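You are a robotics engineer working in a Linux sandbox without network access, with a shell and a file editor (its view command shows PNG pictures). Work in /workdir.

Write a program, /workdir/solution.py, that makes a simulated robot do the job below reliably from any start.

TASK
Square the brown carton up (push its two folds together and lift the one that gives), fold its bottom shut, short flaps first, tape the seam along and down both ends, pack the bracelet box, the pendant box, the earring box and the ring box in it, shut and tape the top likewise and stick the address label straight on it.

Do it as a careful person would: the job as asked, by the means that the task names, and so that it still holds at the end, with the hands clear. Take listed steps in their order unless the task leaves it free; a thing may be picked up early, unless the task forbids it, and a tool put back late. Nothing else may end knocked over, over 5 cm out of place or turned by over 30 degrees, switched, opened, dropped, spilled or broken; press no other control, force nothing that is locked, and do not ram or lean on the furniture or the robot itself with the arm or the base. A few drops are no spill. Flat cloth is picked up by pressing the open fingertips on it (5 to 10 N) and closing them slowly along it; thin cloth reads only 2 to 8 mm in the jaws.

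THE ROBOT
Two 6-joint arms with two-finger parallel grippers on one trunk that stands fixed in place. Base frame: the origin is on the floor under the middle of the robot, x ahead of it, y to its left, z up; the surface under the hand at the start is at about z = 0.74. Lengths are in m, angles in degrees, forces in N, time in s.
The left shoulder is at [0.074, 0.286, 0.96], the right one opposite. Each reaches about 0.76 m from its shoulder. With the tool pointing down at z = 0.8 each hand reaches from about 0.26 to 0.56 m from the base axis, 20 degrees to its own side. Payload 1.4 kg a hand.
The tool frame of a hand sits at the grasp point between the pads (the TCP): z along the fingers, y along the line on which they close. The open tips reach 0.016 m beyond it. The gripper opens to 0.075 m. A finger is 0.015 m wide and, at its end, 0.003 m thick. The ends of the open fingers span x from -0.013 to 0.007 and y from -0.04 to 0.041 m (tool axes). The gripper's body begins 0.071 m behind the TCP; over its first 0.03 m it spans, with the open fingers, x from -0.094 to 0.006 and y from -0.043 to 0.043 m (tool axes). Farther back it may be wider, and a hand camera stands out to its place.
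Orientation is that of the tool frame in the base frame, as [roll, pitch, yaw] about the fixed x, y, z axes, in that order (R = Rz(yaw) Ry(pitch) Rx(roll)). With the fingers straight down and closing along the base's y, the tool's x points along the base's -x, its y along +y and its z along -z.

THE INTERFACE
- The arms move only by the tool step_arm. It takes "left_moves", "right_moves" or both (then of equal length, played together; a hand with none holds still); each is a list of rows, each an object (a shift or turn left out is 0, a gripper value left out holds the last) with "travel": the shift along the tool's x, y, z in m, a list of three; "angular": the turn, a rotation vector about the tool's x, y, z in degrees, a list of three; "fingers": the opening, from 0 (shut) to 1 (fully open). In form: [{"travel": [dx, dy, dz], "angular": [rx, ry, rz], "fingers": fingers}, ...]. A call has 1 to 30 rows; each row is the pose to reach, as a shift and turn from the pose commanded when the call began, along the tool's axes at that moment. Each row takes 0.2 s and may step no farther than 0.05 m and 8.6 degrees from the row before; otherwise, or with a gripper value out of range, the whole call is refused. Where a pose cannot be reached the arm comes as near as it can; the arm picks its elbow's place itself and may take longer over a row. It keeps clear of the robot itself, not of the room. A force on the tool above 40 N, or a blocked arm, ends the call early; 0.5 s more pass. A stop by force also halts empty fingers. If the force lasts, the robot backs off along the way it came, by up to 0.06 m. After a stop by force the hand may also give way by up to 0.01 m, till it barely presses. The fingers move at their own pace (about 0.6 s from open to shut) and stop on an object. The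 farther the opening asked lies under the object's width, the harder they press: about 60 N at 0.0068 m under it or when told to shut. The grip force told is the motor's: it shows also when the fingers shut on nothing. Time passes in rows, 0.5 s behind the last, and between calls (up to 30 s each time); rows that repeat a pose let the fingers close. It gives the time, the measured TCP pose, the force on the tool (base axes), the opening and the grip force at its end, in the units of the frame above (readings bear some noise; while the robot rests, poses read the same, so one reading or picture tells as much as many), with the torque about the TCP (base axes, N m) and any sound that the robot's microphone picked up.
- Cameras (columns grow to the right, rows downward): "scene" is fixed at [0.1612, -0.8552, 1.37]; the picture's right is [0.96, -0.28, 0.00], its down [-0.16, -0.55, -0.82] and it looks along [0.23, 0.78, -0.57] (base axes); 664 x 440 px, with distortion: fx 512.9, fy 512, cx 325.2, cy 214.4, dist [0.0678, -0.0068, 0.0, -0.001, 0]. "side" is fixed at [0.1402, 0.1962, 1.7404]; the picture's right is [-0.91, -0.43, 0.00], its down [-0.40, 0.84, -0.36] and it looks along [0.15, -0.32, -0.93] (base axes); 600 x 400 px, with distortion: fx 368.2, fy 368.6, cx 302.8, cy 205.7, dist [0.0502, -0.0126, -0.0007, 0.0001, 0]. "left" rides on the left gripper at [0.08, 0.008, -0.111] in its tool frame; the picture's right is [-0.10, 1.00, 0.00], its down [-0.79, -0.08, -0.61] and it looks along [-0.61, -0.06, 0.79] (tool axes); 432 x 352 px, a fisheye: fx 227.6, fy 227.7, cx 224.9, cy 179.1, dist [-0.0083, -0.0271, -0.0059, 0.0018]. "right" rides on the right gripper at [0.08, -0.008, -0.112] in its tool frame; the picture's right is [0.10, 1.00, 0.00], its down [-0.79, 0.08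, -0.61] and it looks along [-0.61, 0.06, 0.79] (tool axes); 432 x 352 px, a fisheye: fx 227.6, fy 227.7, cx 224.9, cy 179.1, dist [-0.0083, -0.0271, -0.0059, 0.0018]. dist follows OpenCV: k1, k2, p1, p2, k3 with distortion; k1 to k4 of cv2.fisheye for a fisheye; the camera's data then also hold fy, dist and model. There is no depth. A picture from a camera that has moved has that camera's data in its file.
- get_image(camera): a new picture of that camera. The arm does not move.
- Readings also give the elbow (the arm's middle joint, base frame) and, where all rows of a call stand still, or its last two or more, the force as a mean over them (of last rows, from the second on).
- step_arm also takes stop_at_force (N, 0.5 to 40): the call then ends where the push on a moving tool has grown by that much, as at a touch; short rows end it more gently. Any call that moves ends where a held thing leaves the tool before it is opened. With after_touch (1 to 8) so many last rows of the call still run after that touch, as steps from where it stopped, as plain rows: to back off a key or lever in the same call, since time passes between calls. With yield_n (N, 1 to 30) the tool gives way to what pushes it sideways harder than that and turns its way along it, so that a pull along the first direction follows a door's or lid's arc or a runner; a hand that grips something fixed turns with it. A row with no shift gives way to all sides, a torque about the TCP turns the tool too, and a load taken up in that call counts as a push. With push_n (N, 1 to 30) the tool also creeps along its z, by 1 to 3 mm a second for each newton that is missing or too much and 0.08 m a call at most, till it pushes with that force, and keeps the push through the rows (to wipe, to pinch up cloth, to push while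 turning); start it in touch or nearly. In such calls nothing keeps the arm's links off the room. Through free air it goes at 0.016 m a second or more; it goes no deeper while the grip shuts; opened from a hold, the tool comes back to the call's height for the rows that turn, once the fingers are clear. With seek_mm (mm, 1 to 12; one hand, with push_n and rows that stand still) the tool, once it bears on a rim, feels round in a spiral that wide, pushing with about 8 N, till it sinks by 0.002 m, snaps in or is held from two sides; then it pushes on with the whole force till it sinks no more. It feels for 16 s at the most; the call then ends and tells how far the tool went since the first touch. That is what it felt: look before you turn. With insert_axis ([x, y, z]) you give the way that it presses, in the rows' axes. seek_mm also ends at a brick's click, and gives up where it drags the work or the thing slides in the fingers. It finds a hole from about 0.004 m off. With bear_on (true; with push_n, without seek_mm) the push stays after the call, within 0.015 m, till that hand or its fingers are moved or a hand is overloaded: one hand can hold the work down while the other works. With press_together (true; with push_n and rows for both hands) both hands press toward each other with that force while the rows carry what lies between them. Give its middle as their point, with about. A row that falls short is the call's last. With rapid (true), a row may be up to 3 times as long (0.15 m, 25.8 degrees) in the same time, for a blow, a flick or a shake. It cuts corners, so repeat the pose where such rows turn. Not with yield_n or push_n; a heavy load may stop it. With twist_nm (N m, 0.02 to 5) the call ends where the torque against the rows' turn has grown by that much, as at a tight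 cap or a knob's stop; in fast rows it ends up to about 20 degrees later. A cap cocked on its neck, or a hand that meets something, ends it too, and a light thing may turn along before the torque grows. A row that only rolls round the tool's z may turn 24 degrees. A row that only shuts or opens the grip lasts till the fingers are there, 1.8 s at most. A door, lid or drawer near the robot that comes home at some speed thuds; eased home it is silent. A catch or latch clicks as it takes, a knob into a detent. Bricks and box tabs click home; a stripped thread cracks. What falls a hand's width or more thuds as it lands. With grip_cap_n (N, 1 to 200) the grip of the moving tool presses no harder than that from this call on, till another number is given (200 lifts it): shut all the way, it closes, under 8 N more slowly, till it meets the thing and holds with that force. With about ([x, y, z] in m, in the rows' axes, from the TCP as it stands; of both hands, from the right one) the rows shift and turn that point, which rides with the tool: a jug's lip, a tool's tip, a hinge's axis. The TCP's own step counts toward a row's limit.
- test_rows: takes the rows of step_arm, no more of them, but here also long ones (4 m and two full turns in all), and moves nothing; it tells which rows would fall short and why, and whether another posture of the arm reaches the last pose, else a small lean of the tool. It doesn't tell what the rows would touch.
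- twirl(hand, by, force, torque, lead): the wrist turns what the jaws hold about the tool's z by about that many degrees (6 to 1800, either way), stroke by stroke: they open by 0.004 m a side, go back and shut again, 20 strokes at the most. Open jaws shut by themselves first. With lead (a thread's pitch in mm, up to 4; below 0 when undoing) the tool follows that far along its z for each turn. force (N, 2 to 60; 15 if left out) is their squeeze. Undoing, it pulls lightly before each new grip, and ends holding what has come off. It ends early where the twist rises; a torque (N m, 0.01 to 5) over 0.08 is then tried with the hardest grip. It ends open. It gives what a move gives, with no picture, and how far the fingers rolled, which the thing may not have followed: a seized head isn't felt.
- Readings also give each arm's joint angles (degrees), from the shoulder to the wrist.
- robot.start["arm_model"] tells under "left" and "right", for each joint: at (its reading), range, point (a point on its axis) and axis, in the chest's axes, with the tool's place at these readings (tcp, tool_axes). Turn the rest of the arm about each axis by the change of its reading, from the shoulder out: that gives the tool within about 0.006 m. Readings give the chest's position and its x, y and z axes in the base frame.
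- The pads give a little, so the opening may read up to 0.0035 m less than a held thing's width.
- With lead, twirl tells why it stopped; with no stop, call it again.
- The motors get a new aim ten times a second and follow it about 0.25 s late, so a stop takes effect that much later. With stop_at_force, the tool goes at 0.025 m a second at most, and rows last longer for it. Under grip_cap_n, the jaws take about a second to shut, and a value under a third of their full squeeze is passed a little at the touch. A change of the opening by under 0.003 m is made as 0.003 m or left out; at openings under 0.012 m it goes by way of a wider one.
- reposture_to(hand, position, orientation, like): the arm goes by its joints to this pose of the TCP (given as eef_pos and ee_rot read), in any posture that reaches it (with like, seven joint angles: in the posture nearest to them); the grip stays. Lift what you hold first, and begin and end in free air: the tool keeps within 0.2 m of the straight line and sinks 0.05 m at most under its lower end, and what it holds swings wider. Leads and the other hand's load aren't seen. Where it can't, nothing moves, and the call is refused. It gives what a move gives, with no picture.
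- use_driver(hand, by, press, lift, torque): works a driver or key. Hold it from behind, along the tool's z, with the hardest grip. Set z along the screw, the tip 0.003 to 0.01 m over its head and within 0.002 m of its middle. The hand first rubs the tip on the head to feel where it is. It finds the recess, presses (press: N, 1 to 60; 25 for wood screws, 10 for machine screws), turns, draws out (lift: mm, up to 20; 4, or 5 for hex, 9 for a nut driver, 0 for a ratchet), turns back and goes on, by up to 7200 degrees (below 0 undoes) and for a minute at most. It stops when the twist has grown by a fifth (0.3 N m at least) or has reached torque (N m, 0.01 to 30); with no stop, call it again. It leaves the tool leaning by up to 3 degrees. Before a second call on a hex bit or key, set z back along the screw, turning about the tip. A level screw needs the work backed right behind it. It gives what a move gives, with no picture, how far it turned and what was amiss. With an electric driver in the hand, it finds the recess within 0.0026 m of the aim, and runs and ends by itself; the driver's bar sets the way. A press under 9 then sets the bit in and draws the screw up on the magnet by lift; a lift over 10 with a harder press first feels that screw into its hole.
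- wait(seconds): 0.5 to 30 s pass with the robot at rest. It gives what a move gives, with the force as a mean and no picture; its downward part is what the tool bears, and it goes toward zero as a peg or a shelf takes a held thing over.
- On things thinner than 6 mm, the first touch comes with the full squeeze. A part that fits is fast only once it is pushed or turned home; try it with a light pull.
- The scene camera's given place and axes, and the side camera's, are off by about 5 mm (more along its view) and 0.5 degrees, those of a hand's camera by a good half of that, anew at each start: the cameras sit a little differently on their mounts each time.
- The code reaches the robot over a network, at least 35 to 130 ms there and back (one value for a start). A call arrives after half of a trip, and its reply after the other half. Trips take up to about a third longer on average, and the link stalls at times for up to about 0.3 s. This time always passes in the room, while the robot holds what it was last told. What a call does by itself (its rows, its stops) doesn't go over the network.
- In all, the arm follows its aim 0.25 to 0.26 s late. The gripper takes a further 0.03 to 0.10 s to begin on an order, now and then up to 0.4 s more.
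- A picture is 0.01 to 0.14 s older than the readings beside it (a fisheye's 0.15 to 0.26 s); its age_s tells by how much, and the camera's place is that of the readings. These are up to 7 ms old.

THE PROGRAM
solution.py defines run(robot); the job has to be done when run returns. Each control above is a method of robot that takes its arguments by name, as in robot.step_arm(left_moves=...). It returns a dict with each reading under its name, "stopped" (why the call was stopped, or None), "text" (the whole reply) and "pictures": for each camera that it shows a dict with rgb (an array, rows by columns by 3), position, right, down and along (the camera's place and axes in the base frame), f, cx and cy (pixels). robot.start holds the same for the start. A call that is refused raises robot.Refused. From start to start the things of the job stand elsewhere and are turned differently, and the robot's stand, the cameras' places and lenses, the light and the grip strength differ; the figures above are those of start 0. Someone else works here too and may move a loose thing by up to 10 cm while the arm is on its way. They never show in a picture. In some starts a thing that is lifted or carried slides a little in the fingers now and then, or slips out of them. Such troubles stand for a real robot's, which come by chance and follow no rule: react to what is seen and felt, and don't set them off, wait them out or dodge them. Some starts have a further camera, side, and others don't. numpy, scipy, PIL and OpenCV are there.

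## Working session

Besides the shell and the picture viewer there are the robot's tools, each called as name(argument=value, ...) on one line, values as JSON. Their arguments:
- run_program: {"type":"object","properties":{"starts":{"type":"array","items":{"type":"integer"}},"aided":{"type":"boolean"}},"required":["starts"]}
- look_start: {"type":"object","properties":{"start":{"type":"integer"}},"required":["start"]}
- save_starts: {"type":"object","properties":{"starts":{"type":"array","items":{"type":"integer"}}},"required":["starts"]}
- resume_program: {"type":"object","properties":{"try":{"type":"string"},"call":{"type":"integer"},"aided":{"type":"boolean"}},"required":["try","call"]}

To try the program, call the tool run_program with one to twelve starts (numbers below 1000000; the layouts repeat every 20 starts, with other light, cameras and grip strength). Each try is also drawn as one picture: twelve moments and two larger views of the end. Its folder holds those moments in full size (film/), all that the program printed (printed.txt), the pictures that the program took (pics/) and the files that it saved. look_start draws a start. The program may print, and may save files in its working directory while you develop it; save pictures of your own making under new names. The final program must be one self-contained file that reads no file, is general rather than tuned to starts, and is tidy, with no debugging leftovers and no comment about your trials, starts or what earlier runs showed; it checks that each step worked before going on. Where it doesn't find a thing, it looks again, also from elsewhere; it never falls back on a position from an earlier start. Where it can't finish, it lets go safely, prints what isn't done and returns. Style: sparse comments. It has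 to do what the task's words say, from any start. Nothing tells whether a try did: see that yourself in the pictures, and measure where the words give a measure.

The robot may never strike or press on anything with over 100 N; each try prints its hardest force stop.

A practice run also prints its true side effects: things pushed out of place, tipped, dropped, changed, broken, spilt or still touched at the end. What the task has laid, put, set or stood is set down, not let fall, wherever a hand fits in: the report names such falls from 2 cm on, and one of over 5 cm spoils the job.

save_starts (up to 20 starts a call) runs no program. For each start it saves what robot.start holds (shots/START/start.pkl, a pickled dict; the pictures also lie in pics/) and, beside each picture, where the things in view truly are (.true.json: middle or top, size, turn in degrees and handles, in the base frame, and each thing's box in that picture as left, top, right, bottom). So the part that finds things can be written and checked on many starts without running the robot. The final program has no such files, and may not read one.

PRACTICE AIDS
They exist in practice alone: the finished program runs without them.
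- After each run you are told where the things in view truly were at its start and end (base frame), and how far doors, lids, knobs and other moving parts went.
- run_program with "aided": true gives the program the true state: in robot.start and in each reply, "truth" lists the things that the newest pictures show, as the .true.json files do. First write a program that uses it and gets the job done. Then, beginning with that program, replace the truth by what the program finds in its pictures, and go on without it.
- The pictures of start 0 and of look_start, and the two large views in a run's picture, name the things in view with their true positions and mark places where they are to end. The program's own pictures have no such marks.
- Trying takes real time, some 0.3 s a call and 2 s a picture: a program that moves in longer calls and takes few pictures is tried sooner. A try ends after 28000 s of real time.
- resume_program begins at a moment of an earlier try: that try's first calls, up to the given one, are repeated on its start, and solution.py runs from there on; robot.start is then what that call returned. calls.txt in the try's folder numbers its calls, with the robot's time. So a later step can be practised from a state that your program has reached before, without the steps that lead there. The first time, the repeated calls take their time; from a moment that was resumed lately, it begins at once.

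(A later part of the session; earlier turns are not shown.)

```bash
cd /workdir; cat src/folding.py src/taping.py
```

```text
FINE = skin(hand_shape(0.003), 0.008)
NEAR, RIGHT, FAR, LEFT = range(4)


def sprung(angle):
    """Where a flap comes to rest after it was held at an angle."""
    return 0.68 * (angle - 16.5)


def hinge(S, k, angle=0.0):
    """Frame of flap k of the mouth S: x along its crease, z along the flap."""
    R = turn(Z, 90 * k)
    return S @ frame(R @ turn(X, -angle), R @ (vec(0, -0.10175, -0.004) if k % 2 else vec(0, -0.07175, 0)))


def flap(S, k, angle=0.0):
    return solid(hinge(S, k, angle) @ frame(p=(0, 0, FLAP / 2)), (LONG, WIDE)[k % 2] - 0.005, BOARD, FLAP)


def wall(S, k):
    return solid(hinge(S, k) @ frame(p=(0, 0, -0.08)), (LONG, WIDE)[k % 2], BOARD, 0.16)


def edge_grip(s, lean, side):
    return tool((s, 0, FLAP - 0.014), turn(Y, lean) @ -Z, side * turn(Y, lean) @ X)


def pinch_flap(room, plan):
    arms = room.arms
    carton, paths = room.approach('carton', plan, 0.03)
    (hand, path), = paths.items()
    arms.go(**{hand: path[1]}, speed=0.1)
    arms.grip(hand, 0)
    require(arms.holds(hand, BOARD), 'the flap was missed')
    return carton, hand, path


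def bend(room, k):
    """Takes flap k by its edge and turns it inwards; a long flap is pressed down so that it gets past the short ones."""
    arms, most = room.arms, 52 if k % 2 else 80

    def plan(carton):
        S, folds, reach = carton.mouth, carton.folds, (LONG, WIDE)[k % 2] / 2 - 0.016
        grips = np.array([edge_grip(s, lean, side) for s in np.linspace(-reach, reach, 9) for lean in range(-90, 91, 10) for side in (1, -1)
                          if (abs(lean) <= 50 if k % 2 else abs(lean) >= 50 and s * np.sign(lean) == reach)])
        angles = np.r_[folds[k], np.linspace(folds[k], most, 7), sprung(most), sprung(most)]
        poses = np.array([hinge(S, k, a) for a in angles]) @ grips[:, None]
        poses[:, 0, :3, 3] += 0.05 * Z
        poses[:, -1, :3, 3] += 0.04 * hinge(S, k, sprung(most))[:3, 2] + 0.015 * Z - 0.03 * poses[:, -1, :3, 2]
        shut = carried(poses, FINE)
        beside = [flap(S, j, folds[j]) for j in range(4) if (j - k) % 2] + [wall(S, j) for j in range(4)]
        free = np.min([gap_to(shut[:, :7], beside).min((1, 2)), gap_to(shut, [flap(S, (k + 2) % 4, folds[k - 2])]).min((1, 2)) - 0.008,
                       gap_to(carried(hinge(S, k) @ grips, hand_skin(0.03, 0.049)), [flap(S, k)]).min(-1)], axis=0)
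        return easiest(room, poses, 1.5 * free, 'fold a flap')

    carton, hand, path = pinch_flap(room, plan)
    heavy = k % 2 == 0 and min(carton.folds[1::2]) < 84
    for T, force in zip(path[2:8], (6, 18, 18, 12, 6, 6) if heavy else [6] * 6):
        arms.go(**{hand: T}, speed=0.05, spin=15, hold=7 if force == 18 else 1, push={hand: -force * Z})
    folded = close(arms.pose(hand), path[7], 0.015, 10)
    arms.go(**{hand: path[8]}, speed=0.05, spin=20, push={hand: 0 * Z})
    arms.grip(hand, 0.03)
    arms.go(**{hand: path[9]}, speed=0.1)
    require(folded, 'the flap does not fold')
    room.things['carton'] = carton.folded({k: sprung(most) - 5 * (k % 2 == 0)})


def push_plan(room, carton, hand, k, most):
    """Poses in which two fingertips, coming down outside a short flap, push it over."""
    S, start = carton.mouth, min(carton.folds[k], 70)
    styles = [(first, last, aside) for first in (5, 15, 25, 35) for last in (38, 44) for aside in (-16, -8, 0, 8, 16)]
    paths = []
    for first, last, aside in styles:
        path = []
        for angle in np.r_[start - 15, np.linspace(start, most, 8)]:
            lean = np.interp(angle, (20, 80, 110, 150), (first, last, last, 24))
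            R = hinge(S, k)[:3, :3] @ turn(Y, np.interp(angle, (20, 80), (aside, 0))) @ turn(X, lean)
            T, H = tool((0, 0, 0), R @ -Z, R @ -Y), hinge(S, k, angle)
            tips, touch = at(T, [(-0.006, 0, 0.016), (0.007, 0, 0.016)]), np.interp(angle, (25, 90), (0.056, 0.045))
            path.append(shifted(T, at(H, (0, -BOARD / 2, touch)) - tips[(tips @ H[:3, 1]).argmax()]))
        paths.append([shifted(path[0], 0.05 * Z)] + path)
    gaps = room.ease(hand, np.array(paths), 0.04, room.solids('carton') + [flap(S, NEAR), flap(S, FAR)]).min(1)
    return choose(paths, np.minimum(gaps, 0.012) + [first / 20000 - abs(aside) / 4000 for first, _, aside in styles], 'push the flaps in')


def fold_pair(room):
    """Pushes both short flaps far in at once, so that the carton stays between the hands and the flaps stay down."""
    arms, empty = room.arms, room.things['carton'].height == HIGH
    most = 162 if empty else 156
    carton, paths = room.approach('carton', lambda c: {h: push_plan(room, c, h, k, most) for h, k in zip(HANDS, (LEFT, RIGHT))}, 0.04)
    arms.go(**{h: p[1] for h, p in paths.items()}, speed=0.1, hold=1)
    arms.correct(*HANDS)
    for i in range(3, 10):
        arms.go(**{h: p[i] for h, p in paths.items()}, speed=0.04, hold=1)
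    arms.wait(15)
    folded = all(arms.pose(h)[2, 3] < p[7][2, 3] for h, p in paths.items())
    arms.go(**{h: p[8] for h, p in paths.items()}, speed=0.05)
    arms.go(**{h: [p[7], p[6], p[5], shifted(p[5], 0.05 * Z)] for h, p in paths.items()}, speed=0.08)
    room.things['carton'] = carton.folded(dict.fromkeys((LEFT, RIGHT), 88 if empty else 78))
    require(folded, 'the short flaps do not go in')


def slide(room, station):
    """Takes a long flap by its edge and slides the standing carton to a station."""
    arms = room.arms

    def plan(carton):
        S, folds, goal = carton.mouth, carton.folds, carton.moved(station).mouth
        grips = np.array([edge_grip(s, lean, side) for s in np.linspace(-0.08, 0.08, 5) for lean in range(-70, 71, 10) for side in (1, -1)])
        poses, free = [], []
        for k in (NEAR, FAR):
            card = [flap(S, j, folds[j]) for j in range(4) if j != k] + [wall(S, j) for j in range(4)]
            held = hinge(S, k, folds[k]) @ grips
            free.append(np.minimum(gap_to(carried(held, hand_skin(0.03, 0.049)), [flap(S, k, folds[k])]).min(-1),
                                   gap_to(carried(held, hand_skin(0.03)), card).min(-1)))
            poses.append(np.array([hinge(blend(S, goal, s), k, folds[k]) @ frame(p=Z * 0.05 * (i in (0, 6)))
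                                   for i, s in enumerate((0, 0, 0.25, 0.5, 0.75, 1, 1))]) @ grips[:, None])
        poses, free = np.concatenate(poses), np.concatenate(free)
        poses[:, (0, -1), :3, 3] += 0.025 * Z - 0.02 * poses[:, (0, -1), :3, 2]
        return easiest(room, poses, 2 * free * (free > 0.003), 'slide the carton')

    for _ in range(3):
        if close(room.things['carton'].T, station, 0.016, 7):
            return
        carton, hand, path = pinch_flap(room, plan)
        arms.go(**{hand: path[2:-1]}, speed=0.06, spin=20, hold=1)
        room.things['carton'] = carton.moved(station)
        arms.grip(hand, 0.03)
        arms.go(**{hand: path[-1]}, speed=0.1, hold=1)
        room.see('carton', hand)
    require(close(room.things['carton'].T, station, 0.025, 10), 'the carton does not slide to its place')
ROLLER = vec(0.141, -0.05, 0.029)
HANDLE = tool((-0.05, -0.018, 0.027), turn(Y, -18) @ -Z, X)


def gun_pose(S, x, z, tilt):
    """The gun's pose, with its roller at (x, z) of the mouth S and its length tilted from the way it goes."""
    R = turn(Y, tilt) @ np.column_stack([-X, -Z, -Y])
    return S @ frame(R, vec(x, 0, z) - R @ ROLLER)


def stroke_poses(S):
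    return np.array([gun_pose(S, *p) for p in ((0.135, -0.055, -65), (0.06, 0.014, -85), (0, 0.014, -102), (-0.05, 0.014, -118),
                                               (-0.09, 0.014, -132), (-0.116, -0.056, -137), (-0.17, -0.05, -115))])


def gun_room(room, poses):
    """Room for the right hand on its way down to the gun's handle, for poses of any leading shape."""
    poses = np.repeat(poses[..., None, :, :], 2, -3)
    poses[..., 0, :3, 3] -= 0.09 * poses[..., 0, :3, 2]
    return room.ease('right', poses, 0.06, room.solids('tape gun')).min(-1)


def take_gun(room, grip=HANDLE, lift=0.12):
    """Picks the gun up by its handle; the jaws turn it a little where the wrist cannot roll far enough."""

    def plan(gun):
        angles = np.arange(-16, 17, 4)
        poses = np.array([gun.T @ frame(turn(Z, a) @ grip[:3, :3], grip[:3, 3]) for a in angles])
        pose = choose(poses, np.minimum(gun_room(room, poses), 0.008) - np.abs(angles) / 5000, 'take the tape gun')
        return dict(right=[shifted(pose, -back * pose[:3, 2]) for back in (0.09, 0.02, 0)])

    arms = room.arms
    gun, paths = room.approach('tape gun', plan, 0.06)
    _, near, pose = paths['right']
    arms.go(right=near, speed=0.1, hold=1)
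    arms.settle('right')
    arms.go(right=pose, speed=0.04, hold=1)
    arms.grip('right', 0)
    require(arms.holds('right', 0.022), 'the tape gun was missed')
    room.attach('right', gun, grip)
    room.stations['tape gun'] = pose @ inv(grip)
    arms.load['right'] = 6.5, at(inv(grip), (0.03, 0, 0.029))
    arms.go(right=shifted(pose, lift * Z), speed=0.08, hold=1)


def return_gun(room):
    arms, pose = room.arms, room.stations['tape gun'] @ room.held['right'][1]
    if arms.told('right')[2, 3] > pose[2, 3] + 0.03:
        room.travel('right', shifted(pose, 0.1 * Z), rate=25)
    arms.go(right=shifted(pose, 0.018 * Z), speed=0.07, spin=20, hold=1)
    arms.settle('right')
    arms.go(right=pose, speed=0.03, hold=1)
    room.detach('right')
    arms.press(right=0)
    arms.grip('right', 0.06)
    arms.go(right=shifted(pose, -0.09 * pose[:3, 2]), speed=0.1, hold=1)


def move_gun(room, goal):
    """Carries the gun low over the table, with the wrist the other way round than for taping."""
    for _ in range(3):
        gun = room.things['tape gun']
        if close(gun.T, goal, 0.02, 8):
            return
        grips = np.array([tool(HANDLE[:3, 3], turn(Y, -tilt) @ -Z, -X) for tilt in range(-10, 21, 5)])
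        gaps = np.minimum(gun_room(room, gun.T @ grips), gun_room(room, goal @ grips))
        free = gap_to(carried(grips, hand_skin(0.06, 0.02)), gun.moved(np.eye(4)).bulk()).min(-1)
        take_gun(room, choose(grips, np.minimum(gaps, free), 'move the tape gun'), 0.018)
        room.stations['tape gun'] = goal
        return_gun(room)
        room.see('tape gun', 'right')
    raise Failed('the tape gun does not come to its place')


def holster(room):
    """A place for the gun, near where it lies, that is out of the carton's way and where it is easy to take."""
    gun = room.things['tape gun']
    moves = block(np.arange(-0.06, 0.061, 0.02), np.arange(-0.2, 0.001, 0.02), range(0, 46, 5))
    places = np.array([on_table(*(vec(*gun.T[:2, 3], yaw_of(gun.T)) + m)) for m in moves])
    pts = carried(places, skin(gun.extent()))
    gaps = np.min([gun_room(room, places @ HANDLE), room.inside(pts).min(-1), np.full(len(moves), 0.02)], axis=0)
    cost = np.linalg.norm(moves / (1, 1, 400), axis=1) / 50 + np.maximum(pts[..., 1].max(-1) + 0.43, 0) / 10
    return places[np.argmax(gaps - cost)]


def straddle(S, z):
    return fingertip(S, (-0.035, 0, z), turn(Y, -35) @ -Z, -X)


def shut_long_flaps(room):
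    """Brings the left fingers down astride both half-bent flaps, and holds them shut."""
    arms = room.arms
    carton, _ = room.approach('carton', lambda c: dict(left=[straddle(c.mouth, 0.095)]), 0.075)
    S = carton.mouth
    arms.go(left=straddle(S, 0.08), hold=1)
    arms.settle('left')
    for z, opening, force in ((0.04, 0.075, 0), (0.025, 0.05, 5), (0.002, 0.03, 10), (0.002, 0.03, 20)):
        arms.go(left=straddle(S, z), speed=0.05, hold=1, fingers=opening, push=dict(left=-force * Z))
    require(arms.pose('left')[2, 3] < straddle(S, 0.016)[2, 3], 'the long flaps do not shut')
    room.things['carton'] = carton.folded(dict.fromkeys(range(4), 90))
    room.glimpse('carton', 'left')


def hold_aside(room, S):
    """Moves the left hand to press on the far flap, clear of the gun's way."""
    arms = room.arms
    turns = [turn(Z, bearing) @ turn(Y, -lean) @ turn(Z, roll)
             for bearing in range(-90, -44, 15) for lean in (50, 60, 70, 80) for roll in range(-180, 180, 30)]
    poses = np.array([[fingertip(S, (x, 0.056, z), R @ -Z, R @ -X) for z in (0.03, 0.007)] for R in turns for x in (0, 0.025)])
    right = [s for T in stroke_poses(S)[1:-1] @ HANDLE for s in room.arm('right', arms.solve('right', T)[0], 0.022)]
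    gaps = room.ease('left', poses, 0.0, room.solids('carton') + right, room.things['carton'].bulk(), 0.03).min(1)
    above, pose = choose(poses, gaps, 'hold the carton')
    arms.press(left=0)
    arms.go(left=shifted(arms.told('left'), 0.05 * Z), speed=0.08)
    room.travel('left', above, 0.0)
    arms.settle('left')
    arms.go(left=pose, speed=0.04, hold=1)
    arms.press(left=20)


class Stroke:
    """Guides the gun's roller in short steps round the mouth S, making up for what it lags."""

    def __init__(self, arms, S, grip):
        self.arms, self.S, self.grip, self.lead = arms, S, grip, np.zeros(3)

    def step(self, x, z, tilt, force, steered, speed=0.03, hold=0):
        """Force (along, up) is pressed with; steered tells in which of the two the roller's place is corrected."""
        S, aside = self.S, 0.004
        gun = shifted(gun_pose(S, x, z, tilt), S[:3, :3] @ (self.lead + aside * Y))
        T, force = gun @ self.grip, S[:3, :3] @ vec(force[0], 0, force[1])
        self.arms.go(right=T, speed=speed, spin=20, hold=hold, push=dict(right=np.r_[force, np.cross(at(gun, ROLLER) - T[:3, 3], force)]))
        miss = vec(x, aside, z) - at(inv(S) @ self.arms.pose('right') @ inv(self.grip), ROLLER)
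        self.lead = np.clip(self.lead + 0.45 * miss * (steered[0], 1, steered[1]), -0.025, 0.025)

    def stuck(self):
        """How often tape was heard to come off the roll since the last call, and whether it was heard to part."""
        sounds, self.arms.heard = ' '.join(self.arms.heard), []
        return sounds.count('rip'), 'snap' in sounds

    def up_the_wall(self):
        self.step(0.135, -0.055, -65, (0, 0), (0, 0), 0.06, 2)
        self.arms.settle('right')
        self.lead[:] = 0
        self.stuck()
        self.step(0.116, -0.055, -65, (-8, 0), (0, 0), hold=3)
        for z in (-0.045, -0.035, -0.025, -0.015, -0.007):
            self.step(0.116, z, -65, (-8, 0), (0, 0.6))
        require(self.stuck()[0], 'the tape does not take')
        for x, z, tilt in ((0.116, -0.005, -65), (0.118, 0.017, -68), (0.1, 0.019, -72), (0.088, 0.015, -75)):
            self.step(x, z, tilt, (0, 0), (z > 0, z > 0))
        self.lead[2] = 0
        for x, force in ((0.087, 5), (0.085, 12), (0.078, 12), (0.069, 12), (0.06, 12)):
            self.step(x, 0.013, -85 + 300 * (x - 0.06), (0, -force), (1, 0), 0.02, 1)

    def along_the_top(self):
        for x in np.arange(0.05, -0.091, -0.01):
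            self.step(x, 0.013, np.interp(x, (-0.09, 0.06), (-132, -85)), (0, -12), (1, 0))
        for x, z in ((-0.091, 0.013), (-0.105, 0.017), (-0.121, 0.011), (-0.121, -0.004), (-0.118, -0.014)):
            self.step(x, z, -135, (0, 0), (1, x < -0.1))
        rips, parted = self.stuck()
        return rips > 5 and not parted

    def down_and_cut(self):
        self.lead[0] = 0
        self.step(-0.116, -0.015, -136, (4, 0), (0, 1), 0.02, 1)
        for z in (-0.016, -0.024, -0.032, -0.04, -0.048, -0.056):
            self.step(-0.116, z, -137, (8, 0), (0, 1), 0.02, 1)
        rips, parted = self.stuck()
        for tilt in (-128, -120, -113):
            if not parted:
                self.step(-0.118, -0.056, tilt, (8, 0), (0, 1), 0.02)
                parted = self.stuck()[1]
        for x, z in ((-0.12, -0.056), (-0.135, -0.056), (-0.15, -0.05), (-0.17, -0.03), (-0.18, 0)):
            self.step(x, z, -120, (0, 0), (0, 1))
        return rips > 0


def tape(room):
    arms = room.arms
    take_gun(room)
    room.travel('right', gun_pose(room.things['carton'].mouth, 0.16, -0.03, -68) @ HANDLE, rate=25)
    shut_long_flaps(room)
    require(arms.holds('right', 0.022), 'the tape gun has slipped')
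    stroke = Stroke(arms, room.things['carton'].mouth, HANDLE)
    stroke.up_the_wall()
    hold_aside(room, stroke.S)
    whole = stroke.along_the_top() & stroke.down_and_cut()
    arms.press(left=0)
    arms.go(left=shifted(arms.told('left'), 0.04 * Z), speed=0.08)
    room.park(['left'])
    return_gun(room)
    room.park()
    require(whole, 'the tape has not stuck all the way')
    require(min(room.see('carton').folds[::2]) > 80, 'the flaps have not stayed shut')
```

```bash
cd /workdir; cat src/labelling.py src/job.py src/x.py; cat src/dev.py; cat dall.sh; cat off.py; cat /tmp/f.sh; cat /tmp/sub.py; nproc
```

```text
def pinch(pitch, aside, side):
    """Tool pose, seen from the label's face, with one finger over and one under its free end."""
    return fingertip(np.eye(4), (-0.035, 0, 0), turn(Z, aside) @ turn(Y, pitch) @ X, side * turn(Z, aside) @ Y)


def label_place(carton):
    """Lengthwise in the middle of the far long flap."""
    return carton.mouth @ frame(p=(0, 0.037, 0.002))


def peel(room):
    arms, styles = room.arms, [(aside, side) for aside in (-15, 0, -30, 15) for side in (1, -1)]
    way = [(-0.05, 0, 0.02), (0, 0, 0), (0, 0, 0.015), (0, 0, 0.04), (-0.01, 0, 0.07), (-0.03, 0, 0.1)]
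    chosen = []

    def plan(label):
        room.things['feeder'] = Feeder('feeder', label.T)
        face, goal = label.T @ frame(p=label.height * Z), label_place(room.things['carton'])
        poses = np.array([[face @ shifted(pinch(15, *s), d) for d in way] for s in styles])
        laying = np.array([[goal @ shifted(pinch(30, *s), d) for d in ((0, 0, 0.09), (0, 0, 0.006), (-0.07, 0, 0.06))] for s in styles])
        gaps = np.minimum(room.ease('left', poses, 0.03, room.solids('label')).min(1), 0.008)
        gaps = np.minimum(gaps, room.ease('left', laying, 0.012, room.solids('label', 'carton')).min(1))
        chosen[:] = choose(styles, gaps, 'take the label')
        return dict(left=poses[styles.index(tuple(chosen))])

    room.see('label')
    _, paths = room.approach('label', plan, 0.03)
    path = paths['left']
    arms.go(left=path[1], speed=0.04, hold=1)
    arms.settle('left')
    arms.grip('left', 0)
    for T in path[2:]:
        arms.go(left=T, speed=0.04, hold=1)
    ahead = at(arms.pose('left') @ inv(pinch(25, *chosen)), block((-0.01, 0.005, 0.02), (-0.015, 0, 0.015), (0,)))
    require(tint_at(room.pictures('left'), 'label', ahead) > 0.25, 'the label has not come off')
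    room.attach('left', Label(np.eye(4), 0.001), pinch(30, *chosen))


def stick(room):
    """Lays the label on the carton, holds it with the right hand while the left lets go, and dabs it down."""
    arms, grip = room.arms, room.held['left'][1]
    carton, _ = room.approach('carton', lambda c: dict(left=[shifted(label_place(c) @ grip, 0.09 * Z)]), None)
    place = label_place(carton)
    dab = lambda x, z: fingertip(place, (x, 0, z), (-0.3, 0.5, -1), (0.6, -1, 0))
    for z in (0.05, 0.03, 0.015, 0.006):
        arms.go(left=shifted(place @ grip, z * Z), speed=0.03, hold=1)
        if z > 0.04:
            arms.settle('left')
    room.travel('right', dab(0.03, 0.05), 0.0)
    arms.settle('right')
    arms.go(right=dab(0.03, 0.002), speed=0.04, hold=1)
    arms.press(right=8)
    arms.grip('left', 0.012)
    room.detach('left')
    room.things['label'] = Label(carton.T @ inv(carton.mouth) @ place @ frame(p=-0.002 * Z), carton.height + 0.003)
    arms.go(left=place @ shifted(grip, vec(-0.04, 0, 0.012)), speed=0.03, hold=1)
    arms.go(left=place @ shifted(grip, vec(-0.07, 0, 0.06)), speed=0.08)
    room.park(['left'])
    for x in (0.005, -0.02, -0.04, None):
        arms.press(right=0)
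        arms.go(right=shifted(arms.told('right'), 0.025 * Z), speed=0.06, hold=1)
        if x is not None:
            arms.go(right=[dab(x, 0.02), dab(x, 0.002)], speed=0.04, hold=1)
            arms.press(right=8)
    room.park()


def put_label(room):
    if 'left' not in room.held and room.things['label'].height == FEEDER:
        peel(room)
    if 'left' in room.held:
        stick(room)
    carton = room.see('carton')
    label = fit(room.things['label'], room.pictures(every=True), [])
    there = inv(carton.T) @ label.T
    require(label.colour > 0.3 and np.abs(there[:2, 3]).max() < 0.06, 'the label is not on the carton')
    require(abs(wrap(yaw_of(there), 180)) < 10, 'the label is not straight')
def plan_stations(room):
    """Chooses where the carton is to stand for folding, packing and taping."""
    fixed, foot = room.solids('carton', *BOXES), skin(Standing(np.eye(4), LOW).extent())
    moves = block(np.arange(-0.02, 0.081, 0.01), np.arange(-0.08, 0.121, 0.01), (0,))
    cost = np.linalg.norm(moves, axis=1) / 12
    for name, x, y, yaw in (('folding', 0.39, -0.15, -90), ('packing', 0.4, -0.15, -65), ('taping', 0.4, -0.17, -40)):
        spots = np.array([shifted(on_table(x, y, yaw), d) for d in moves])
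        pts = carried(spots, foot)
        gaps = np.minimum(room.inside(pts).min(-1), gap_to(pts, fixed).min(-1) - 0.025)
        if name == 'taping':
            lying = landing(np.eye(4))
            guns = spots[:, None] @ np.concatenate([stroke_poses(frame(p=height * Z)) for height in (HIGH, LOW)])
            gaps = np.min([gaps, gap_to(carried(spots @ lying.T, skin(lying.extent())), fixed).min(-1) - 0.015,
                           room.arms.solve('right', guns @ HANDLE)[1].min(-1) / 250,
                           gap_to(carried(guns, skin(room.things['tape gun'].extent())), room.things['feeder'].bulk()).min((1, 2))], axis=0)
            for i in np.argsort(cost - np.minimum(gaps, 0.012))[:60]:
                gaps[i] = min(gaps[i], tipping_plan(room, spots[i], fixed)[0]) + 1
            gaps -= 1
        room.stations[name] = choose(spots, np.minimum(gaps, 0.012) - cost + 0.01, 'stand the carton')


def station_zone(room):
    """Blocks round the places that the carton takes up at and between its stations."""
    folding, packing, taping = (room.stations[name] for name in ('folding', 'packing', 'taping'))
    stands = [folding, packing, taping, blend(folding, taping, 0.5), blend(landing(taping).T, packing @ frame(turn(Z, 180)), 0.5)]
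    return [solid(T, 0.228, 0.178, 0.3) for T in stands] + landing(taping).bulk()


def back_off(room, hand):
    """Stops pressing, opens a hand that carries nothing, and draws it away from whatever it touches."""
    arms = room.arms
    arms.press(**{hand: 0})
    if hand not in room.held:
        arms.grip(hand, min(arms.width(hand) + 0.02, 0.075))
    T = arms.told(hand)
    ways = np.array([shifted(T, up * Z - back * T[:3, 2]) for up, back in ((0.07, 0), (0.05, 0.04), (0.02, 0.05), (0.03, 0), (0, 0.001))])
    gaps = room.ease(hand, ways, arms.width(hand), room.solids() + room.arm(other(hand)))
    arms.go(**{hand: ways[np.argmax(np.where(arms.solve(hand, ways)[1] > 0, gaps, -1))]}, speed=0.06, hold=1)


def recover(room):
    """Frees the hands after a step has gone wrong, and sets down what they carry, but for the label."""
    arms = room.arms
    for hand, (thing, _) in list(room.held.items()):
        if thing.name != 'label' and arms.width(hand) < 0.012:
            room.detach(hand)
    for hand in HANDS:
        for action in (lambda: back_off(room, hand), lambda: arms.resync(hand)):
            with suppress(Failed, arms.robot.Refused):
                action()
    for hand, (thing, grip) in list(room.held.items()):
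        if thing.name == 'tape gun':
            room.park(['left'])
            return_gun(room)
        elif thing.name in BOXES:
            places = free_places(room, thing, station_zone(room))[0]
            places = np.concatenate([places, places @ frame(turn(Z, 180))])
            put(room, hand, choose(places, reachable(room, hand, places @ grip, thing), f'put the {thing.name} down'))
    room.park()


def attempt(room, step, *arguments, tries=3):
    for left in reversed(range(tries)):
        try:
            return step(room, *arguments)
        except (Failed, room.arms.robot.Refused) as trouble:
            print(f'{step.__name__}: {trouble}')
            with suppress(Failed, room.arms.robot.Refused):
                recover(room)
            if not left:
                raise Failed(trouble)


def fold_shut(room):
    attempt(room, slide, room.stations['folding'])
    for k in (RIGHT, LEFT):
        attempt(room, bend, k)
    attempt(room, fold_pair)
    attempt(room, slide, room.stations['folding'])
    for k in (FAR, NEAR):
        attempt(room, bend, k)
    attempt(room, slide, room.stations['taping'])


def prepare(room):
    attempt(room, take_stock)
    room.stations['home'] = room.things['tape gun'].T
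    attempt(room, move_gun, holster(room))
    plan_stations(room)


def square_up(room):
    attempt(room, square)
    attempt(room, stand_up, room.stations['packing'], False)


def turn_over(room):
    attempt(room, tip_over)
    attempt(room, stand_up, room.stations['packing'], True)


def tidy_up(room):
    attempt(room, move_gun, room.stations['home'])
    room.park()


STEPS = [('find the things', prepare), ('square the carton up', square_up),
         ('fold the bottom shut', fold_shut), ('tape the bottom', lambda room: attempt(room, tape)),
         ('turn the carton over', turn_over),
         *[(f'pack the {name}', lambda room, name=name: attempt(room, pack, name, tries=4)) for name in BOXES],
         ('fold the top shut', fold_shut), ('tape the top', lambda room: attempt(room, tape)),
         ('stick the label on', lambda room: attempt(room, put_label)),
         ('put the tape gun back', tidy_up)]


def run(robot):
    room = Bench(Arms(robot))
    for i, (_, step) in enumerate(STEPS):
        try:
            step(room)
        except Failed as trouble:
            print(f'Stopped, as {trouble}. Not done: ' + ', '.join(name for name, _ in STEPS[i:]) + '.')
            return
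    print('The carton is packed, taped and labelled.')
RESCUE = False


def run(robot):
    faulthandler.dump_traceback_later(3600, exit=True)
    steps(Bench(Arms(Counted(robot, robot.start))))
import builtins, faulthandler, glob, os, pickle, sys, time, traceback
np.set_printoptions(precision=3, suppress=True, linewidth=220)
_LOG = open('log.txt', 'a', buffering=1)
NOW = dict(t=0.0, truth={}, M=np.eye(4), room=None)
WALLS = ('front', 'right', 'back', 'left')
TRUE_NAMES = {'tape gun': 'red tape gun', 'label': 'address label'}
TASKS = set('''take_stock survey find_flat look_round take put relay clear stow pack drag make_room prise_open let_go overfold square stand_up
 tip_over pinch_flap bend fold_pair slide take_gun return_gun move_gun shut_long_flaps hold_aside up_the_wall along_the_top down_and_cut tape
 peel stick put_label back_off recover'''.split())


def log(*a):
    builtins.print(f"{NOW['t']:.0f}", *a, file=_LOG)


def print(*a):
    log('PRINT', *a)
    builtins.print(f"[{NOW['t']:.0f}]", *a)


def where():
    f = sys._getframe(1)
    while f and f.f_code.co_name not in TASKS:
        f = f.f_back
    return f.f_code.co_name if f else '?'


def mm(v):
    return '(' + ','.join(f'{1000 * x:.0f}' for x in v) + ')'


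class Counted:
    def __init__(self, robot, start, calls=0):
        self._r, self.calls, self.start, self.Refused = robot, calls, start, robot.Refused

    def __getattr__(self, name):
        f = getattr(self._r, name)

        def g(**kw):
            self.calls += 1
            r = f(**kw)
            NOW['t'] = r.get('time', NOW['t'])
            if r.get('truth'):
                fresh = {t['name'].replace('brown carton ', ''): t for t in r['truth']}
                NOW['truth'] = {**NOW['truth'], **fresh} if name == 'get_image' else fresh
            if name != 'get_image':
                odd = [l for l in r['text'].split('\n') if l.strip() and not l.startswith(('time', 'left_', 'right_', 'chest', 'left joints', 'right joints', 'truth', 'stops so far'))]
                if odd: log('   TEXT', self.calls, ' / '.join(odd)[:260])
            return r
        return g


def carton_truth():
    T = NOW['truth']
    skew = T['right wall']['now'] if 'right wall' in T else T['left wall']['now'] if 'left wall' in T else 180 - T['back wall']['now']
    f = {e: [T.get(f'{w} {e} flap', {}).get('now', np.nan) for w in WALLS] for e in ('bottom', 'top')}
    P = plates(skew, np.nan_to_num(f['bottom']), np.nan_to_num(f['top']))
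    M = {f'{w} {part}': P[3 * k + j][0] for k, w in enumerate(WALLS) for j, part in enumerate(('wall', 'bottom flap', 'top flap'))}
    M['brown carton'] = M['front wall']
    names = [n for n in M if n in T]
    assert len(names) > 2
    a, b = np.array([M[n][:3, 3] for n in names]), np.array([T[n]['centre'] for n in names])
    R = Rot.align_vectors(b - b.mean(0), a - a.mean(0))[0].as_matrix()
    F = frame(R, b.mean(0) - R @ a.mean(0))
    return F, skew, f


def carton_text():
    try:
        F, skew, f = carton_truth()
    except Exception:
        return ''
    K = NOW['M'] @ F @ frame(p=(0.07 * np.cos(np.radians(skew)), 0, 0.0035 + 0.07 * np.sin(np.radians(skew))))
    a = lambda v: ','.join('-' if np.isnan(x) else f'{x:.0f}' for x in v)
    return f"K{mm(K[:3, 3] - TABLE * Z)} yaw{yaw_of(K):.0f} up({a(np.degrees(np.arcsin(K[2, :2])))}) sk{skew:.0f} b[{a(f['bottom'])}] t[{a(f['top'])}]"


def error_of(thing):
    """Shift and turn from the belief to the truth, and a text."""
    try:
        if thing.name == 'carton':
            F, skew, f = carton_truth()
            F = NOW['M'] @ F
            c = at(F, (0.07 * np.cos(np.radians(skew)), 0, 0.0035 + 0.07 * np.sin(np.radians(skew))))
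            mine = at(thing.T, (0.07 * np.cos(np.radians(thing.settings[0])) * isinstance(thing, Lying), 0, 0))
            if isinstance(thing, Lying) and skew < 75:
                c, mine = F[:3, 3], thing.T[:3, 3]
            wrong = isinstance(thing, Lying) == (abs(F[2, 1]) > 0.7)
            return (c - mine) * (1, 1, 0), wrap(yaw_of(F) - yaw_of(thing.T), 180), ('POSTURE ' if wrong else '') + carton_text()
        t = NOW['truth'][TRUE_NAMES.get(thing.name, thing.name)]
        yaw = t['yaw'] + 90 * (t['size'][1] > t['size'][0]) + yaw_of(NOW['M'])
        return (at(NOW['M'], t['centre']) - thing.T[:3, 3]) * (1, 1, 0), wrap(yaw - yaw_of(thing.T), 90 if thing.name == 'ring box' else 180), f"z{t['centre'][2]} tilt{t['tilt']}"
    except Exception:
        return None


def thing_text(t):
    e = error_of(t)
    return (f"{t.name[:4]} {type(t).__name__[:2]}{mm(t.T[:2, 3])} {yaw_of(t.T):.0f} {t.settings.round().astype(int).tolist() or ''} "
            f"s{getattr(t, 'share', 0):.2f} c{getattr(t, 'colour', 0):.2f} d{1000 * getattr(t, 'doubt', 0):.1f}" + (f" ERR{mm(e[0][:2])} {e[1]:.1f} {e[2]}" if e else ''))


def slim(view):
    v = copy(view); v.rgb = v.colours = None; v.tints = {}
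    return v.__dict__


def pack_thing(t):
    return type(t).__name__, t.__dict__


def unpack_thing(p):
    t = object.__new__(globals()[p[0]]); t.__dict__.update(p[1]); return t


_look, _play, _choose, _fit, _see, _glimpse, _survey, _attempt, _seen_grip = (Arms.look, Arms.play, choose, fit, Bench.see, Bench.glimpse, survey, attempt, Bench.seen_grip)
FITS = open('fits.pkl', 'ab')


def look(self, camera):
    view = _look(self, camera); view.call = self.robot.calls
    return view


def play(self, paths, fingers=None, push=None, **o):
    try:
        _play(self, paths, fingers, push, **o)
    finally:
        log('  mv', self.robot.calls, where(), *[f"{h[0]}{mm(self.pose(h)[:3, 3] - TABLE * Z)} lag{mm(self.pose(h)[:3, 3] - self.told(h)[:3, 3])} {apart(self.pose(h), self.told(h))[1]:.1f}d "
             f"F{np.round(self.reply[h + '_ft_force']).astype(int).tolist()} w{1000 * self.width(h):.1f}".replace(', ', ',') for h in paths], carton_text())


def choose(options, gaps, what):
    m = np.max(gaps) if len(gaps) else -1
    if m < 0.004: log('TIGHT', what, f'{1000 * m:.0f}')
    return _choose(options, gaps, what)


def fit(thing, views, others, pivot=None):
    found = _fit(thing, views, others, pivot)
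    pickle.dump((NOW['t'], where(), pack_thing(thing), [slim(v) for v in views], others, pivot, pack_thing(found), error_of(found), NOW['truth'], NOW['M']), FITS); FITS.flush()
    log('    fit', ''.join(v.name[:2] for v in views)[:10], thing_text(found))
    return found


def rescue(self, name):
    e = error_of(self.things[name])
    if e and not e[2].startswith('POSTURE') and (np.linalg.norm(e[0]) > 0.015 or abs(e[1]) > 8):
        log('BAD', where(), thing_text(self.things[name]))
        T = self.things[name].T
        if RESCUE: self.things[name] = self.things[name].moved(frame(turn(Z, e[1]) @ T[:3, :3], T[:3, 3] + e[0]))


def see(self, name, *hands, instead=()):
    try:
        _see(self, name, *hands, instead=instead)
    except Failed as e:
        log('BAD', where(), e)
        if not RESCUE or error_of(self.things[name]) is None: raise
    log(' see', where(), thing_text(self.things[name]))
    rescue(self, name)
    return self.things[name]


def seen_grip(self, hand):
    g = _seen_grip(self, hand); D = inv(self.held[hand][1]) @ g
    log(' grip', where(), mm(D[:3, 3]), rotvec(D[:3, :3]).round(0))
    return g


def survey(room):
    views = _survey(room)
    log('CAL', *[room.arms.offset[h].round(1) for h in HANDS], thing_text(room.things['carton']))
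    keep, NOW['truth'] = NOW['truth'], {t['name'].replace('brown carton ', ''): t for t in room.arms.robot.start.get('truth', [])}
    with suppress(Exception):
        F = carton_truth()[0]
        D = twist(room.things['carton'].T, on_table(*F[:2, 3], yaw_of(F)))
        log('CAL bias', mm(D[:3]), f'{wrap(D[5], 180):.1f}')
        if np.abs(D[:3]).max() < 0.03:
            NOW['M'] = room.things['carton'].T @ inv(on_table(*F[:2, 3], yaw_of(F) + 180 * round(D[5] / 180)))
        pickle.dump((NOW['sightings'], F, room.things['carton'].T, room.arms.robot.start['arm_model'], room.arms.given), open('sightings.pkl', 'wb'))
    NOW['truth'] = keep
    return views


def calibrate(arms, sightings, flat, _calibrate=calibrate):
    NOW['sightings'] = sightings
    return _calibrate(arms, sightings, flat)


def checkpoint(room, name):
    A = room.arms
    a = {k: v for k, v in A.__dict__.items() if k not in ('robot', 'kin')}; a['bases'] = {h: A.kin[h].base for h in HANDS}
    r = {k: v for k, v in room.__dict__.items() if k not in ('arms', 'latest', 'things', 'held')}
    pickle.dump((a, r, [pack_thing(t) for t in room.things.values()], {h: (pack_thing(t), g) for h, (t, g) in room.held.items()},
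                 A.robot.start, A.robot.calls, NOW['M'], NOW['truth'], NOW['step']), open(f'ck_{A.robot.calls}.pkl', 'wb'))
    log('==', name, 'call', A.robot.calls, f'cpu {time.process_time():.0f}', carton_text())


def restore(robot, run, call):
    a, r, things, held, start, calls, NOW['M'], NOW['truth'], step = pickle.load(open(glob.glob(f'/workdir/runs/{run}*/ck_{call}.pkl')[0], 'rb'))
    room = Bench(Arms(Counted(robot, start, calls)))
    room.arms.__dict__.update(a); [room.arms.kin[h].move(b) for h, b in a.get('bases', {}).items()]; room.__dict__.update(r)
    room.things = {t.name: t for t in map(unpack_thing, things)}
    room.held = {h: (unpack_thing(t), g) for h, (t, g) in held.items()}
    return room, step


def attempt(room, step, *arguments, **k):
    checkpoint(room, step.__name__ + ' ' + ' '.join(str(a) for a in arguments if isinstance(a, (str, int))))
    return _attempt(room, step, *arguments, **k)


Arms.look, Arms.play, Bench.see, Bench.seen_grip = look, play, see, seen_grip


def steps(room, first=0, last=99):
    try:
        for NOW['step'], (name, step) in list(enumerate(STEPS))[first:last]:
            step(room)
        print('DONE', NOW['step'])
    except Failed as trouble:
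        print('STOPPED in', name, '-', trouble)
    except Exception:
        print(traceback.format_exc()[-900:])
    room.arms.wait()
    checkpoint(room, 'end')
#!/bin/bash
# dall.sh layouts... : dry run on two cores
cd /workdir; rm -f /tmp/fail_*.png; a=(); b=(); k=0
for i in "$@"; do if ((k%2)); then b+=($i); else a+=($i); fi; ((k++)); done
python3 dry.py ${a[@]} > /tmp/d1.txt 2>&1 & python3 dry.py ${b[@]} > /tmp/d2.txt 2>&1; wait
cat /tmp/d1.txt /tmp/d2.txt | sed 's/\[ /[/g; s/  */ /g' | sort -n
import pickle, sys, time, os, glob, json
os.environ['OMP_NUM_THREADS']=os.environ['OPENBLAS_NUM_THREADS']='1'
import faulthandler; faulthandler.dump_traceback_later(560, exit=True)
for _p in open('/workdir/PARTS').read().split(): exec(compile(open(f'/workdir/src/{_p}.py').read(),f'/workdir/src/{_p}.py','exec'))
np.set_printoptions(precision=3,suppress=True,linewidth=200)
from PIL import Image
def rundir(r): return glob.glob(f'/workdir/runs/{r}*')[0]
def unpack_thing(p):
    t = object.__new__(globals()[p[0]]); t.__dict__.update(p[1]); return t
def room_at(run,call):
    a, r, things, held, start, calls, M, truth, step = pickle.load(open(f'{rundir(run)}/ck_{call}.pkl','rb'))
    class R0: Refused=KeyError
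    R0.start=start; room=Bench(Arms(R0)); room.arms.__dict__.update(a); [room.arms.kin[h].move(b) for h, b in a.get('bases', {}).items()]; room.__dict__.update(r)
    room.things = {t.name: t for t in map(unpack_thing, things)}; room.held = {h: (unpack_thing(t), g) for h, (t, g) in held.items()}
    return room
def cks(run): return sorted(int(f.split('ck_')[1][:-4]) for f in glob.glob(rundir(run)+'/ck_*.pkl'))
def fits(run):
    f=open(rundir(run)+'/fits.pkl','rb'); out=[]
    for _ in range(100000):
        try: t,w,g,views,others,pivot,found,err,truth,M=pickle.load(f)
        except EOFError: break
        out.append(dict(t=t,w=w,guess=unpack_thing(g),views=views,others=others,pivot=pivot,found=unpack_thing(found),err=err,truth=truth,M=M))
    return out
@lru_cache
def picmap(run):
    calls=[int(l.split()[0]) for l in open(rundir(run)+'/calls.txt') if l.strip().endswith('get_image')]
    files=sorted((f for f in glob.glob(rundir(run)+'/pics/*.png') if not os.path.basename(f).startswith('000_')),key=lambda f:int(os.path.basename(f).split('_')[0]))
    return dict(zip(calls[::-1],files[::-1]))
def view_of(run,d,room=None):
    v=object.__new__(View); v.__dict__.update(d); v.tints={}
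    v.rgb=np.array(Image.open(picmap(run)[d['call']]).convert('RGB'))
    assert d['name'] in picmap(run)[d['call']]
    return room.develop(v) if room else v
def overlay(v,things,cols=((0,255,0),(255,0,255),(0,255,255))):
    im=v.rgb.copy()
    for t,c in zip(things,cols):
        pts,dirs,sol=Outline(t).placed(t)
        for p in v.project(pts): cv2.circle(im,(int(round(p[0])),int(round(p[1]))),0,c,-1)
    return im
def tile(ims,cols=3,h=352,name='a'):
    ims=[cv2.resize(i,(int(i.shape[1]*h/i.shape[0]),h),interpolation=cv2.INTER_AREA) for i in ims]; rows=[np.hstack(ims[k:k+cols]) for k in range(0,len(ims),cols)]
    W=max(r.shape[1] for r in rows); Image.fromarray(np.vstack([np.pad(r,((0,0),(0,W-r.shape[1]),(0,0))) for r in rows])).save(f'/workdir/v/{name}.png')
f () 
{ 
    awk -v a=$2 -v b=$3 '$1>=a && $1<=b' runs/074_start$1/log.txt | grep -E "${4:-.}" | sed 's/  */ /g; s/\[ /[/g; s/ K(.*//' | cut -c1-${5:-140}
}
g () 
{ 
    awk -v a=$2 -v b=$3 '$1>=a && $1<=b' runs/074_start$1/log.txt | grep -E "${4:-.}" | sed 's/  */ /g; s/\[ /[/g; s/ up(.*) sk/ sk/; s/ b\[.*//; s/ mv [0-9]* [a-z_]*//' | cut -c1-${5:-170}
}
h () 
{ 
    awk -v a=$2 -v b=$3 '$1>=a && $1<=b' runs/074_start$1/log.txt | grep -E "${4:-.}" | grep -v "  fit" | sed 's/  */ /g; s/\[ /[/g; s/ b\[.*//; s/ mv [0-9]* [a-z_]*//; s/ w[0-9.]*//g' | cut -c1-${5:-170}
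}
def sub(f,a,b,n=1):
    f='/workdir/'+(f if '.' in f else f'src/{f}.py'); s=open(f).read(); assert a in s,(f,a); open(f,'w').write(s.replace(a,b) if n==0 else s.replace(a,b,n))
2
```

```bash
cd /workdir; cat /tmp/g.py; cat dry.py; cat /tmp/pr.py; cat log.sh; ls runs | tail -12
```

```text
exec(open('/workdir/off.py').read())
def shp(r,z,L0,L1):
    def shape(self):
        hub=[(frame(turn(Z,a),(0.033,0.0075,z)),vec(2*r*0.966,2*r*0.259,0.002)) for a in range(0,180,30)]
        return hub+[(frame(p=((L0+L1)/2,-0.018,0.029)),vec(L1-L0,0.022,0.03))]
    return shape
red=lambda u,v,l:(u+0.4*np.minimum(v,0)-0.3)/0.4
red2=lambda u,v,l:(u+0.5*np.minimum(v,0)-0.25)/0.6
V={'a':(red,shp(0.039,0.054,-0.153,-0.033)),'b':(red2,shp(0.039,0.054,-0.153,-0.033)),'c':(red2,shp(0.036,0.054,-0.153,-0.033))}
def gerr(g,F):
    t=F['truth']['red tape gun']; return (at(F['M'],t['centre'])-g.T[:3,3])[:2]*1000, wrap(t['yaw']+90*(t['size'][1]>t['size'][0])+yaw_of(F['M'])-yaw_of(g.T),180)
for s in [int(a) for a in sys.argv[1:]]:
    run=f'074_start{s}'; room=room_at(run,cks(run)[1]); FF=[f for f in fits(run) if f['guess'].name=='tape gun' and f['err'] is not None]
    seen=set()
    for F in FF:
        if F['t'] in seen or len(seen)>3 or (s==0 and F['t']>62): continue
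        seen.add(F['t']); views=[view_of(run,d,room) for d in F['views'] if d['name']!='side']; out=f"{s} {F['t']:.0f}"
        for k,(f,sh) in V.items():
            TINTS['tape gun']=f; Gun.shape=sh
            for v in views: v.tints={}
            if F['w']=='take_stock':
                r2=copy(room); r2.things={'carton':room.things['carton']}; g=r2.search([Gun('tape gun', on_table(0.4, -0.45, 90))],views)
            else:
                t=F['truth']['red tape gun']; g=fit(F['guess'].moved(on_table(*(at(F['M'],t['centre'])[:2]+0.006),yaw_of(F['found'].T)+F['err'][1]+3)),views,F['others'])
            e,a=gerr(g,F); out+=f'|{g.share:.2f} {g.colour:.2f} {g.doubt*1e3:.0f} {e[0]:.0f},{e[1]:.0f} {a:.1f}'
        print(out.replace('0.','.'),flush=True)
import pickle, sys, time, builtins, traceback, faulthandler, os
os.environ['OMP_NUM_THREADS']=os.environ['OPENBLAS_NUM_THREADS']='1'
faulthandler.dump_traceback_later(560, exit=True)
for _p in open('/workdir/PARTS').read().split(): exec(compile(open(f'/workdir/src/{_p}.py').read(),f'/workdir/src/{_p}.py','exec'))
np.set_printoptions(precision=3,suppress=True,linewidth=200)
LAY=pickle.load(open('/workdir/layouts.pkl','rb'))
def start(i): return pickle.load(open(f'/workdir/shots/{i}/start.pkl','rb'))
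def true_things(i):
    import glob,json
    T={}
    for f in glob.glob(f'/workdir/shots/{i}/pics/*.true.json'):
        for t in json.load(open(f))['things']: T[t['name']]=t
    return T
LOG=[]; V='-v' in sys.argv
def where():
    f=sys._getframe(2); names=[]
    while f:
        n=f.f_code.co_name
        if f.f_code.co_filename[13:-3] in ('boxes','squaring','turning','folding','taping','labelling','job') and n[0]!='<' and n not in('attempt','run'): names.append(n)
        f=f.f_back
    return names[0] if names else '?'
class Dry(Arms):
    def __init__(s,r):
        s.w=dict.fromkeys(HANDS,0.075); s.t=0; s.q=None; super().__init__(r); s.q=dict(s.aim)
    def joints(s,h): return s.q[h] if s.q else Arms.joints(s,h)
    def width(s,h): return s.w[h]
    def holds(s,h,t): s.w[h]=t; return True
    def wait(s,t=0.5): s.t+=t
    def resync(s,h): pass
    def play(s,paths,fingers=None,push=None,**o):
        n=max(map(len,paths.values())); s.t+=0.2*n+0.6
        if fingers: s.w.update(fingers)
        for i in range(0,n):
            for h,p in paths.items(): s.aim[h]=s.q[h]=p[min(i,len(p)-1)]
            if i%3==0 or i==n-1:
                for h in paths:
                    own=[t.name for t in ROOM.things.values() if t.name=='carton']
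                    g=ROOM.gaps(h,s.q[h][None],s.w[h],ROOM.arm(other(h)),behind=0.03)[0]
                    if g<-0.002: LOG.append(f'!{where()}:{h[0]}{g*1e3:.0f}')
_choose=choose
def choose(o,g,what):
    m=np.max(g) if len(g) else -1
    if V or m<0.004: LOG.append(f'[{what} {m*1e3:.0f}]')
    return _choose(o,g,what)
Bench.see=lambda s,n,*h,instead=(): s.things[n]
Bench.glimpse=lambda s,n,*h: True
Bench.seen_grip=lambda s,h: s.held[h][1]
Bench.pictures=lambda s,*h,every=False: []
in_carton=lambda r,n: True
Stroke.stuck=lambda s:(9,False)
_tint_at=tint_at; tint_at=lambda v,n,p: 1.0 if p.ndim==2 else TABLEMAP
def fit(t,*a): t.colour=1; return t
for _n in ('relay','drag','move_gun'):
    def _w(f):
        def g(room,*a,**k):
            r=f(room,*a,**k); n=a[0] if f.__name__=='relay' else 'carton' if f.__name__=='drag' else 'tape gun'
            LOG.append(f"{n[:3]}>{room.things[n].T[0,3]*100:.0f},{room.things[n].T[1,3]*100:.0f},{yaw_of(room.things[n].T):.0f}"); return r
        return g
    globals()[_n]=_w(globals()[_n])
def load(i):
    global ROOM,TABLEMAP
    class R0: start=globals()['start'](i); Refused=KeyError
    ROOM=room=Bench(Dry(R0)); L=LAY[i]; TABLEMAP=L['table']; T=true_things(i)
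    room.arms.swing(**room.parking); LOG.append(str([int(q[0]) for q in room.parking.values()]))
    room.things={'carton':Lying(L['carton'],2),'tape gun':Gun('tape gun',L['tape gun']),'label':Label(L['label'],FEEDER),'feeder':Feeder('feeder',L['label'])}
    for n,z in BOXES.items():
        t=T.get(n); room.things[n]=Box(n,on_table(*t['centre'][:2],t['yaw']+90*(t['size'][1]>t['size'][0])) if t else L[n],z)
    room.map_table([]); return room
def top(room,zone=(),dots=(),text='',S=420):
    im=np.full((int(0.7*S),int(1.15*S),3),60,np.uint8)
    px=lambda p:np.round(np.stack([(0.48-p[...,1])*S,(0.78-p[...,0])*S],-1)).astype(np.int32)
    for p in GRID[room.inland>0]: cv2.circle(im,tuple(px(p).tolist()),3,(170,170,170),-1)
    for T,h in zone: cv2.polylines(im,[cv2.convexHull(px(at(inv(T),cuboid(2*h))))],True,(0,200,255),1)
    col={'carton':(60,110,170),'tape gun':(0,0,220),'feeder':(30,30,30),'label':(255,255,255),'bracelet box':(40,130,0),'pendant box':(160,40,20),'earring box':(220,240,250),'ring box':(60,20,130)}
    for n in col:
        if n in room.things:
            for e in room.things[n].extent(): cv2.fillConvexPoly(im,cv2.convexHull(px(at(room.things[n].T,e))),col[n])
    for p in dots: cv2.circle(im,tuple(px(p).tolist()),1,(255,0,255),-1)
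    for y in (0.3,-0.3):
        cv2.circle(im,tuple(px(vec(0.06,y)).tolist()),int(0.475*S),(0,255,0),1)
    cv2.putText(im,text,(5,20),0,0.6,(255,255,255),2); return im
_fp=free_places; LAST=None
def free_places(room,box,zone=()):
    p,e=_fp(room,box,zone); global LAST; LAST=(box,zone,p,e); return p,e
def shot(room,i):
    box,zone,p,e=LAST or (room.things['carton'],(),np.zeros((0,4,4)),np.zeros(0))
    im=top(room,zone,p[:,:3,3],f'{i} {box.name}',S=440)
    for q in p[e>0.008]: cv2.circle(im,(int((0.48-q[1,3])*440),int((0.78-q[0,3])*440)),3,(0,255,0),-1)
    cv2.imwrite(f'/tmp/fail_{i:02d}.png',im)
if __name__=='__main__':
  for i in [int(a) for a in sys.argv[1:] if a.isdigit()]:
    LOG.clear(); room=load(i); LAST=None; t0=time.time(); F=room.things['carton'].T
    print=lambda *a: LOG.append('<'+' '.join(map(str,a))+'>')
    try:
        take_stock=lambda r:None
        for name,step in STEPS: step(room)
    except Failed as e: LOG.append('FAILED '+name); shot(room,i)
    except Exception: LOG.append(traceback.format_exc()[-700:])
    out=[]
    for l in LOG:
        if l[0]=='!' and out and out[-1].split(':')[0]==l.split(':')[0]: out[-1]=max(out[-1],l,key=lambda s:int(s.split('-')[-1]))
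        elif l not in out[-6:]: out.append(l)
    builtins.print(i,F[:2,3].round(2),f'sim {room.arms.t:.0f}s cpu {time.time()-t0:.0f}s',*out,flush=True)
import re,sys,glob,numpy as np
for d in sorted(glob.glob(f'/workdir/runs/{sys.argv[1]}_start*')):
    L=[l for l in open(d+'/log.txt') if 'prise_open' in l and ' fit' not in l]
    idx=[i for i,l in enumerate(L) if ' see ' in l]
    for i in idx:
        S=L[i+1:i+13]
        if len(S)<12 or any(' see ' in l for l in S): continue
        P=lambda l,h:np.array([float(x) for x in re.search(r' '+h+r'\(([-\d,]+)\)',l).group(1).split(',')])
        K=lambda l:(lambda m:([float(x) for x in m.group(1).split(',')],float(m.group(2)),float(m.group(3)),float(m.group(4)),float(m.group(5))) if m else None)(re.search(r'K\(([-\d,]+)\) yaw(-?\d+) up\((-?\d+),(-?\d+)\) sk(\d+)',l))
        if not K(S[1]): continue
        yaw=np.radians(K(S[1])[1]); ax,ay=np.array([np.cos(yaw),np.sin(yaw),0]),np.array([-np.sin(yaw),np.cos(yaw),0]); K0=np.array(K(S[1])[0])
        t=P(S[1],'l'); o=f"{d[-2:]} tab{t[2]:.0f} err{re.search(r'ERR(\S+)',L[i]).group(1) if 'ERR' in L[i] else ''} L "
        for l in S[3:7]: p=P(l,'l'); o+=f"(b{(p-K0)@ay:.0f} z{p[2]-t[2]:.0f} k{(K(l)[0]-K0)@ay:.0f})"
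        o+=f" R{P(S[1],'r')[2]:.0f} "
        for l in S[7:11]: p=P(l,'r'); k=K(l); o+=f"(a{(p-K0)@ax:.0f} z{p[2]:.0f} k{(k[0]-K0)@ax:.0f} u{k[2]:.0f} s{k[4]:.0f})"
        print(o)
#!/bin/bash
# log.sh RUNPREFIX [regex] [width]
for d in /workdir/runs/$1*; do echo "## $(basename $d)"; grep -E "${2:-^[0-9]+ (==|PRINT|BAD|TIGHT|CAL)}" $d/log.txt | sed 's/  */ /g; s/\[ /[/g' | cut -c1-${3:-190}; done
072_start6
072_start9
073_start13
073_start17
074_start0
074_start13
074_start17
074_start2
074_start3
074_start4
074_start6
074_start9
```

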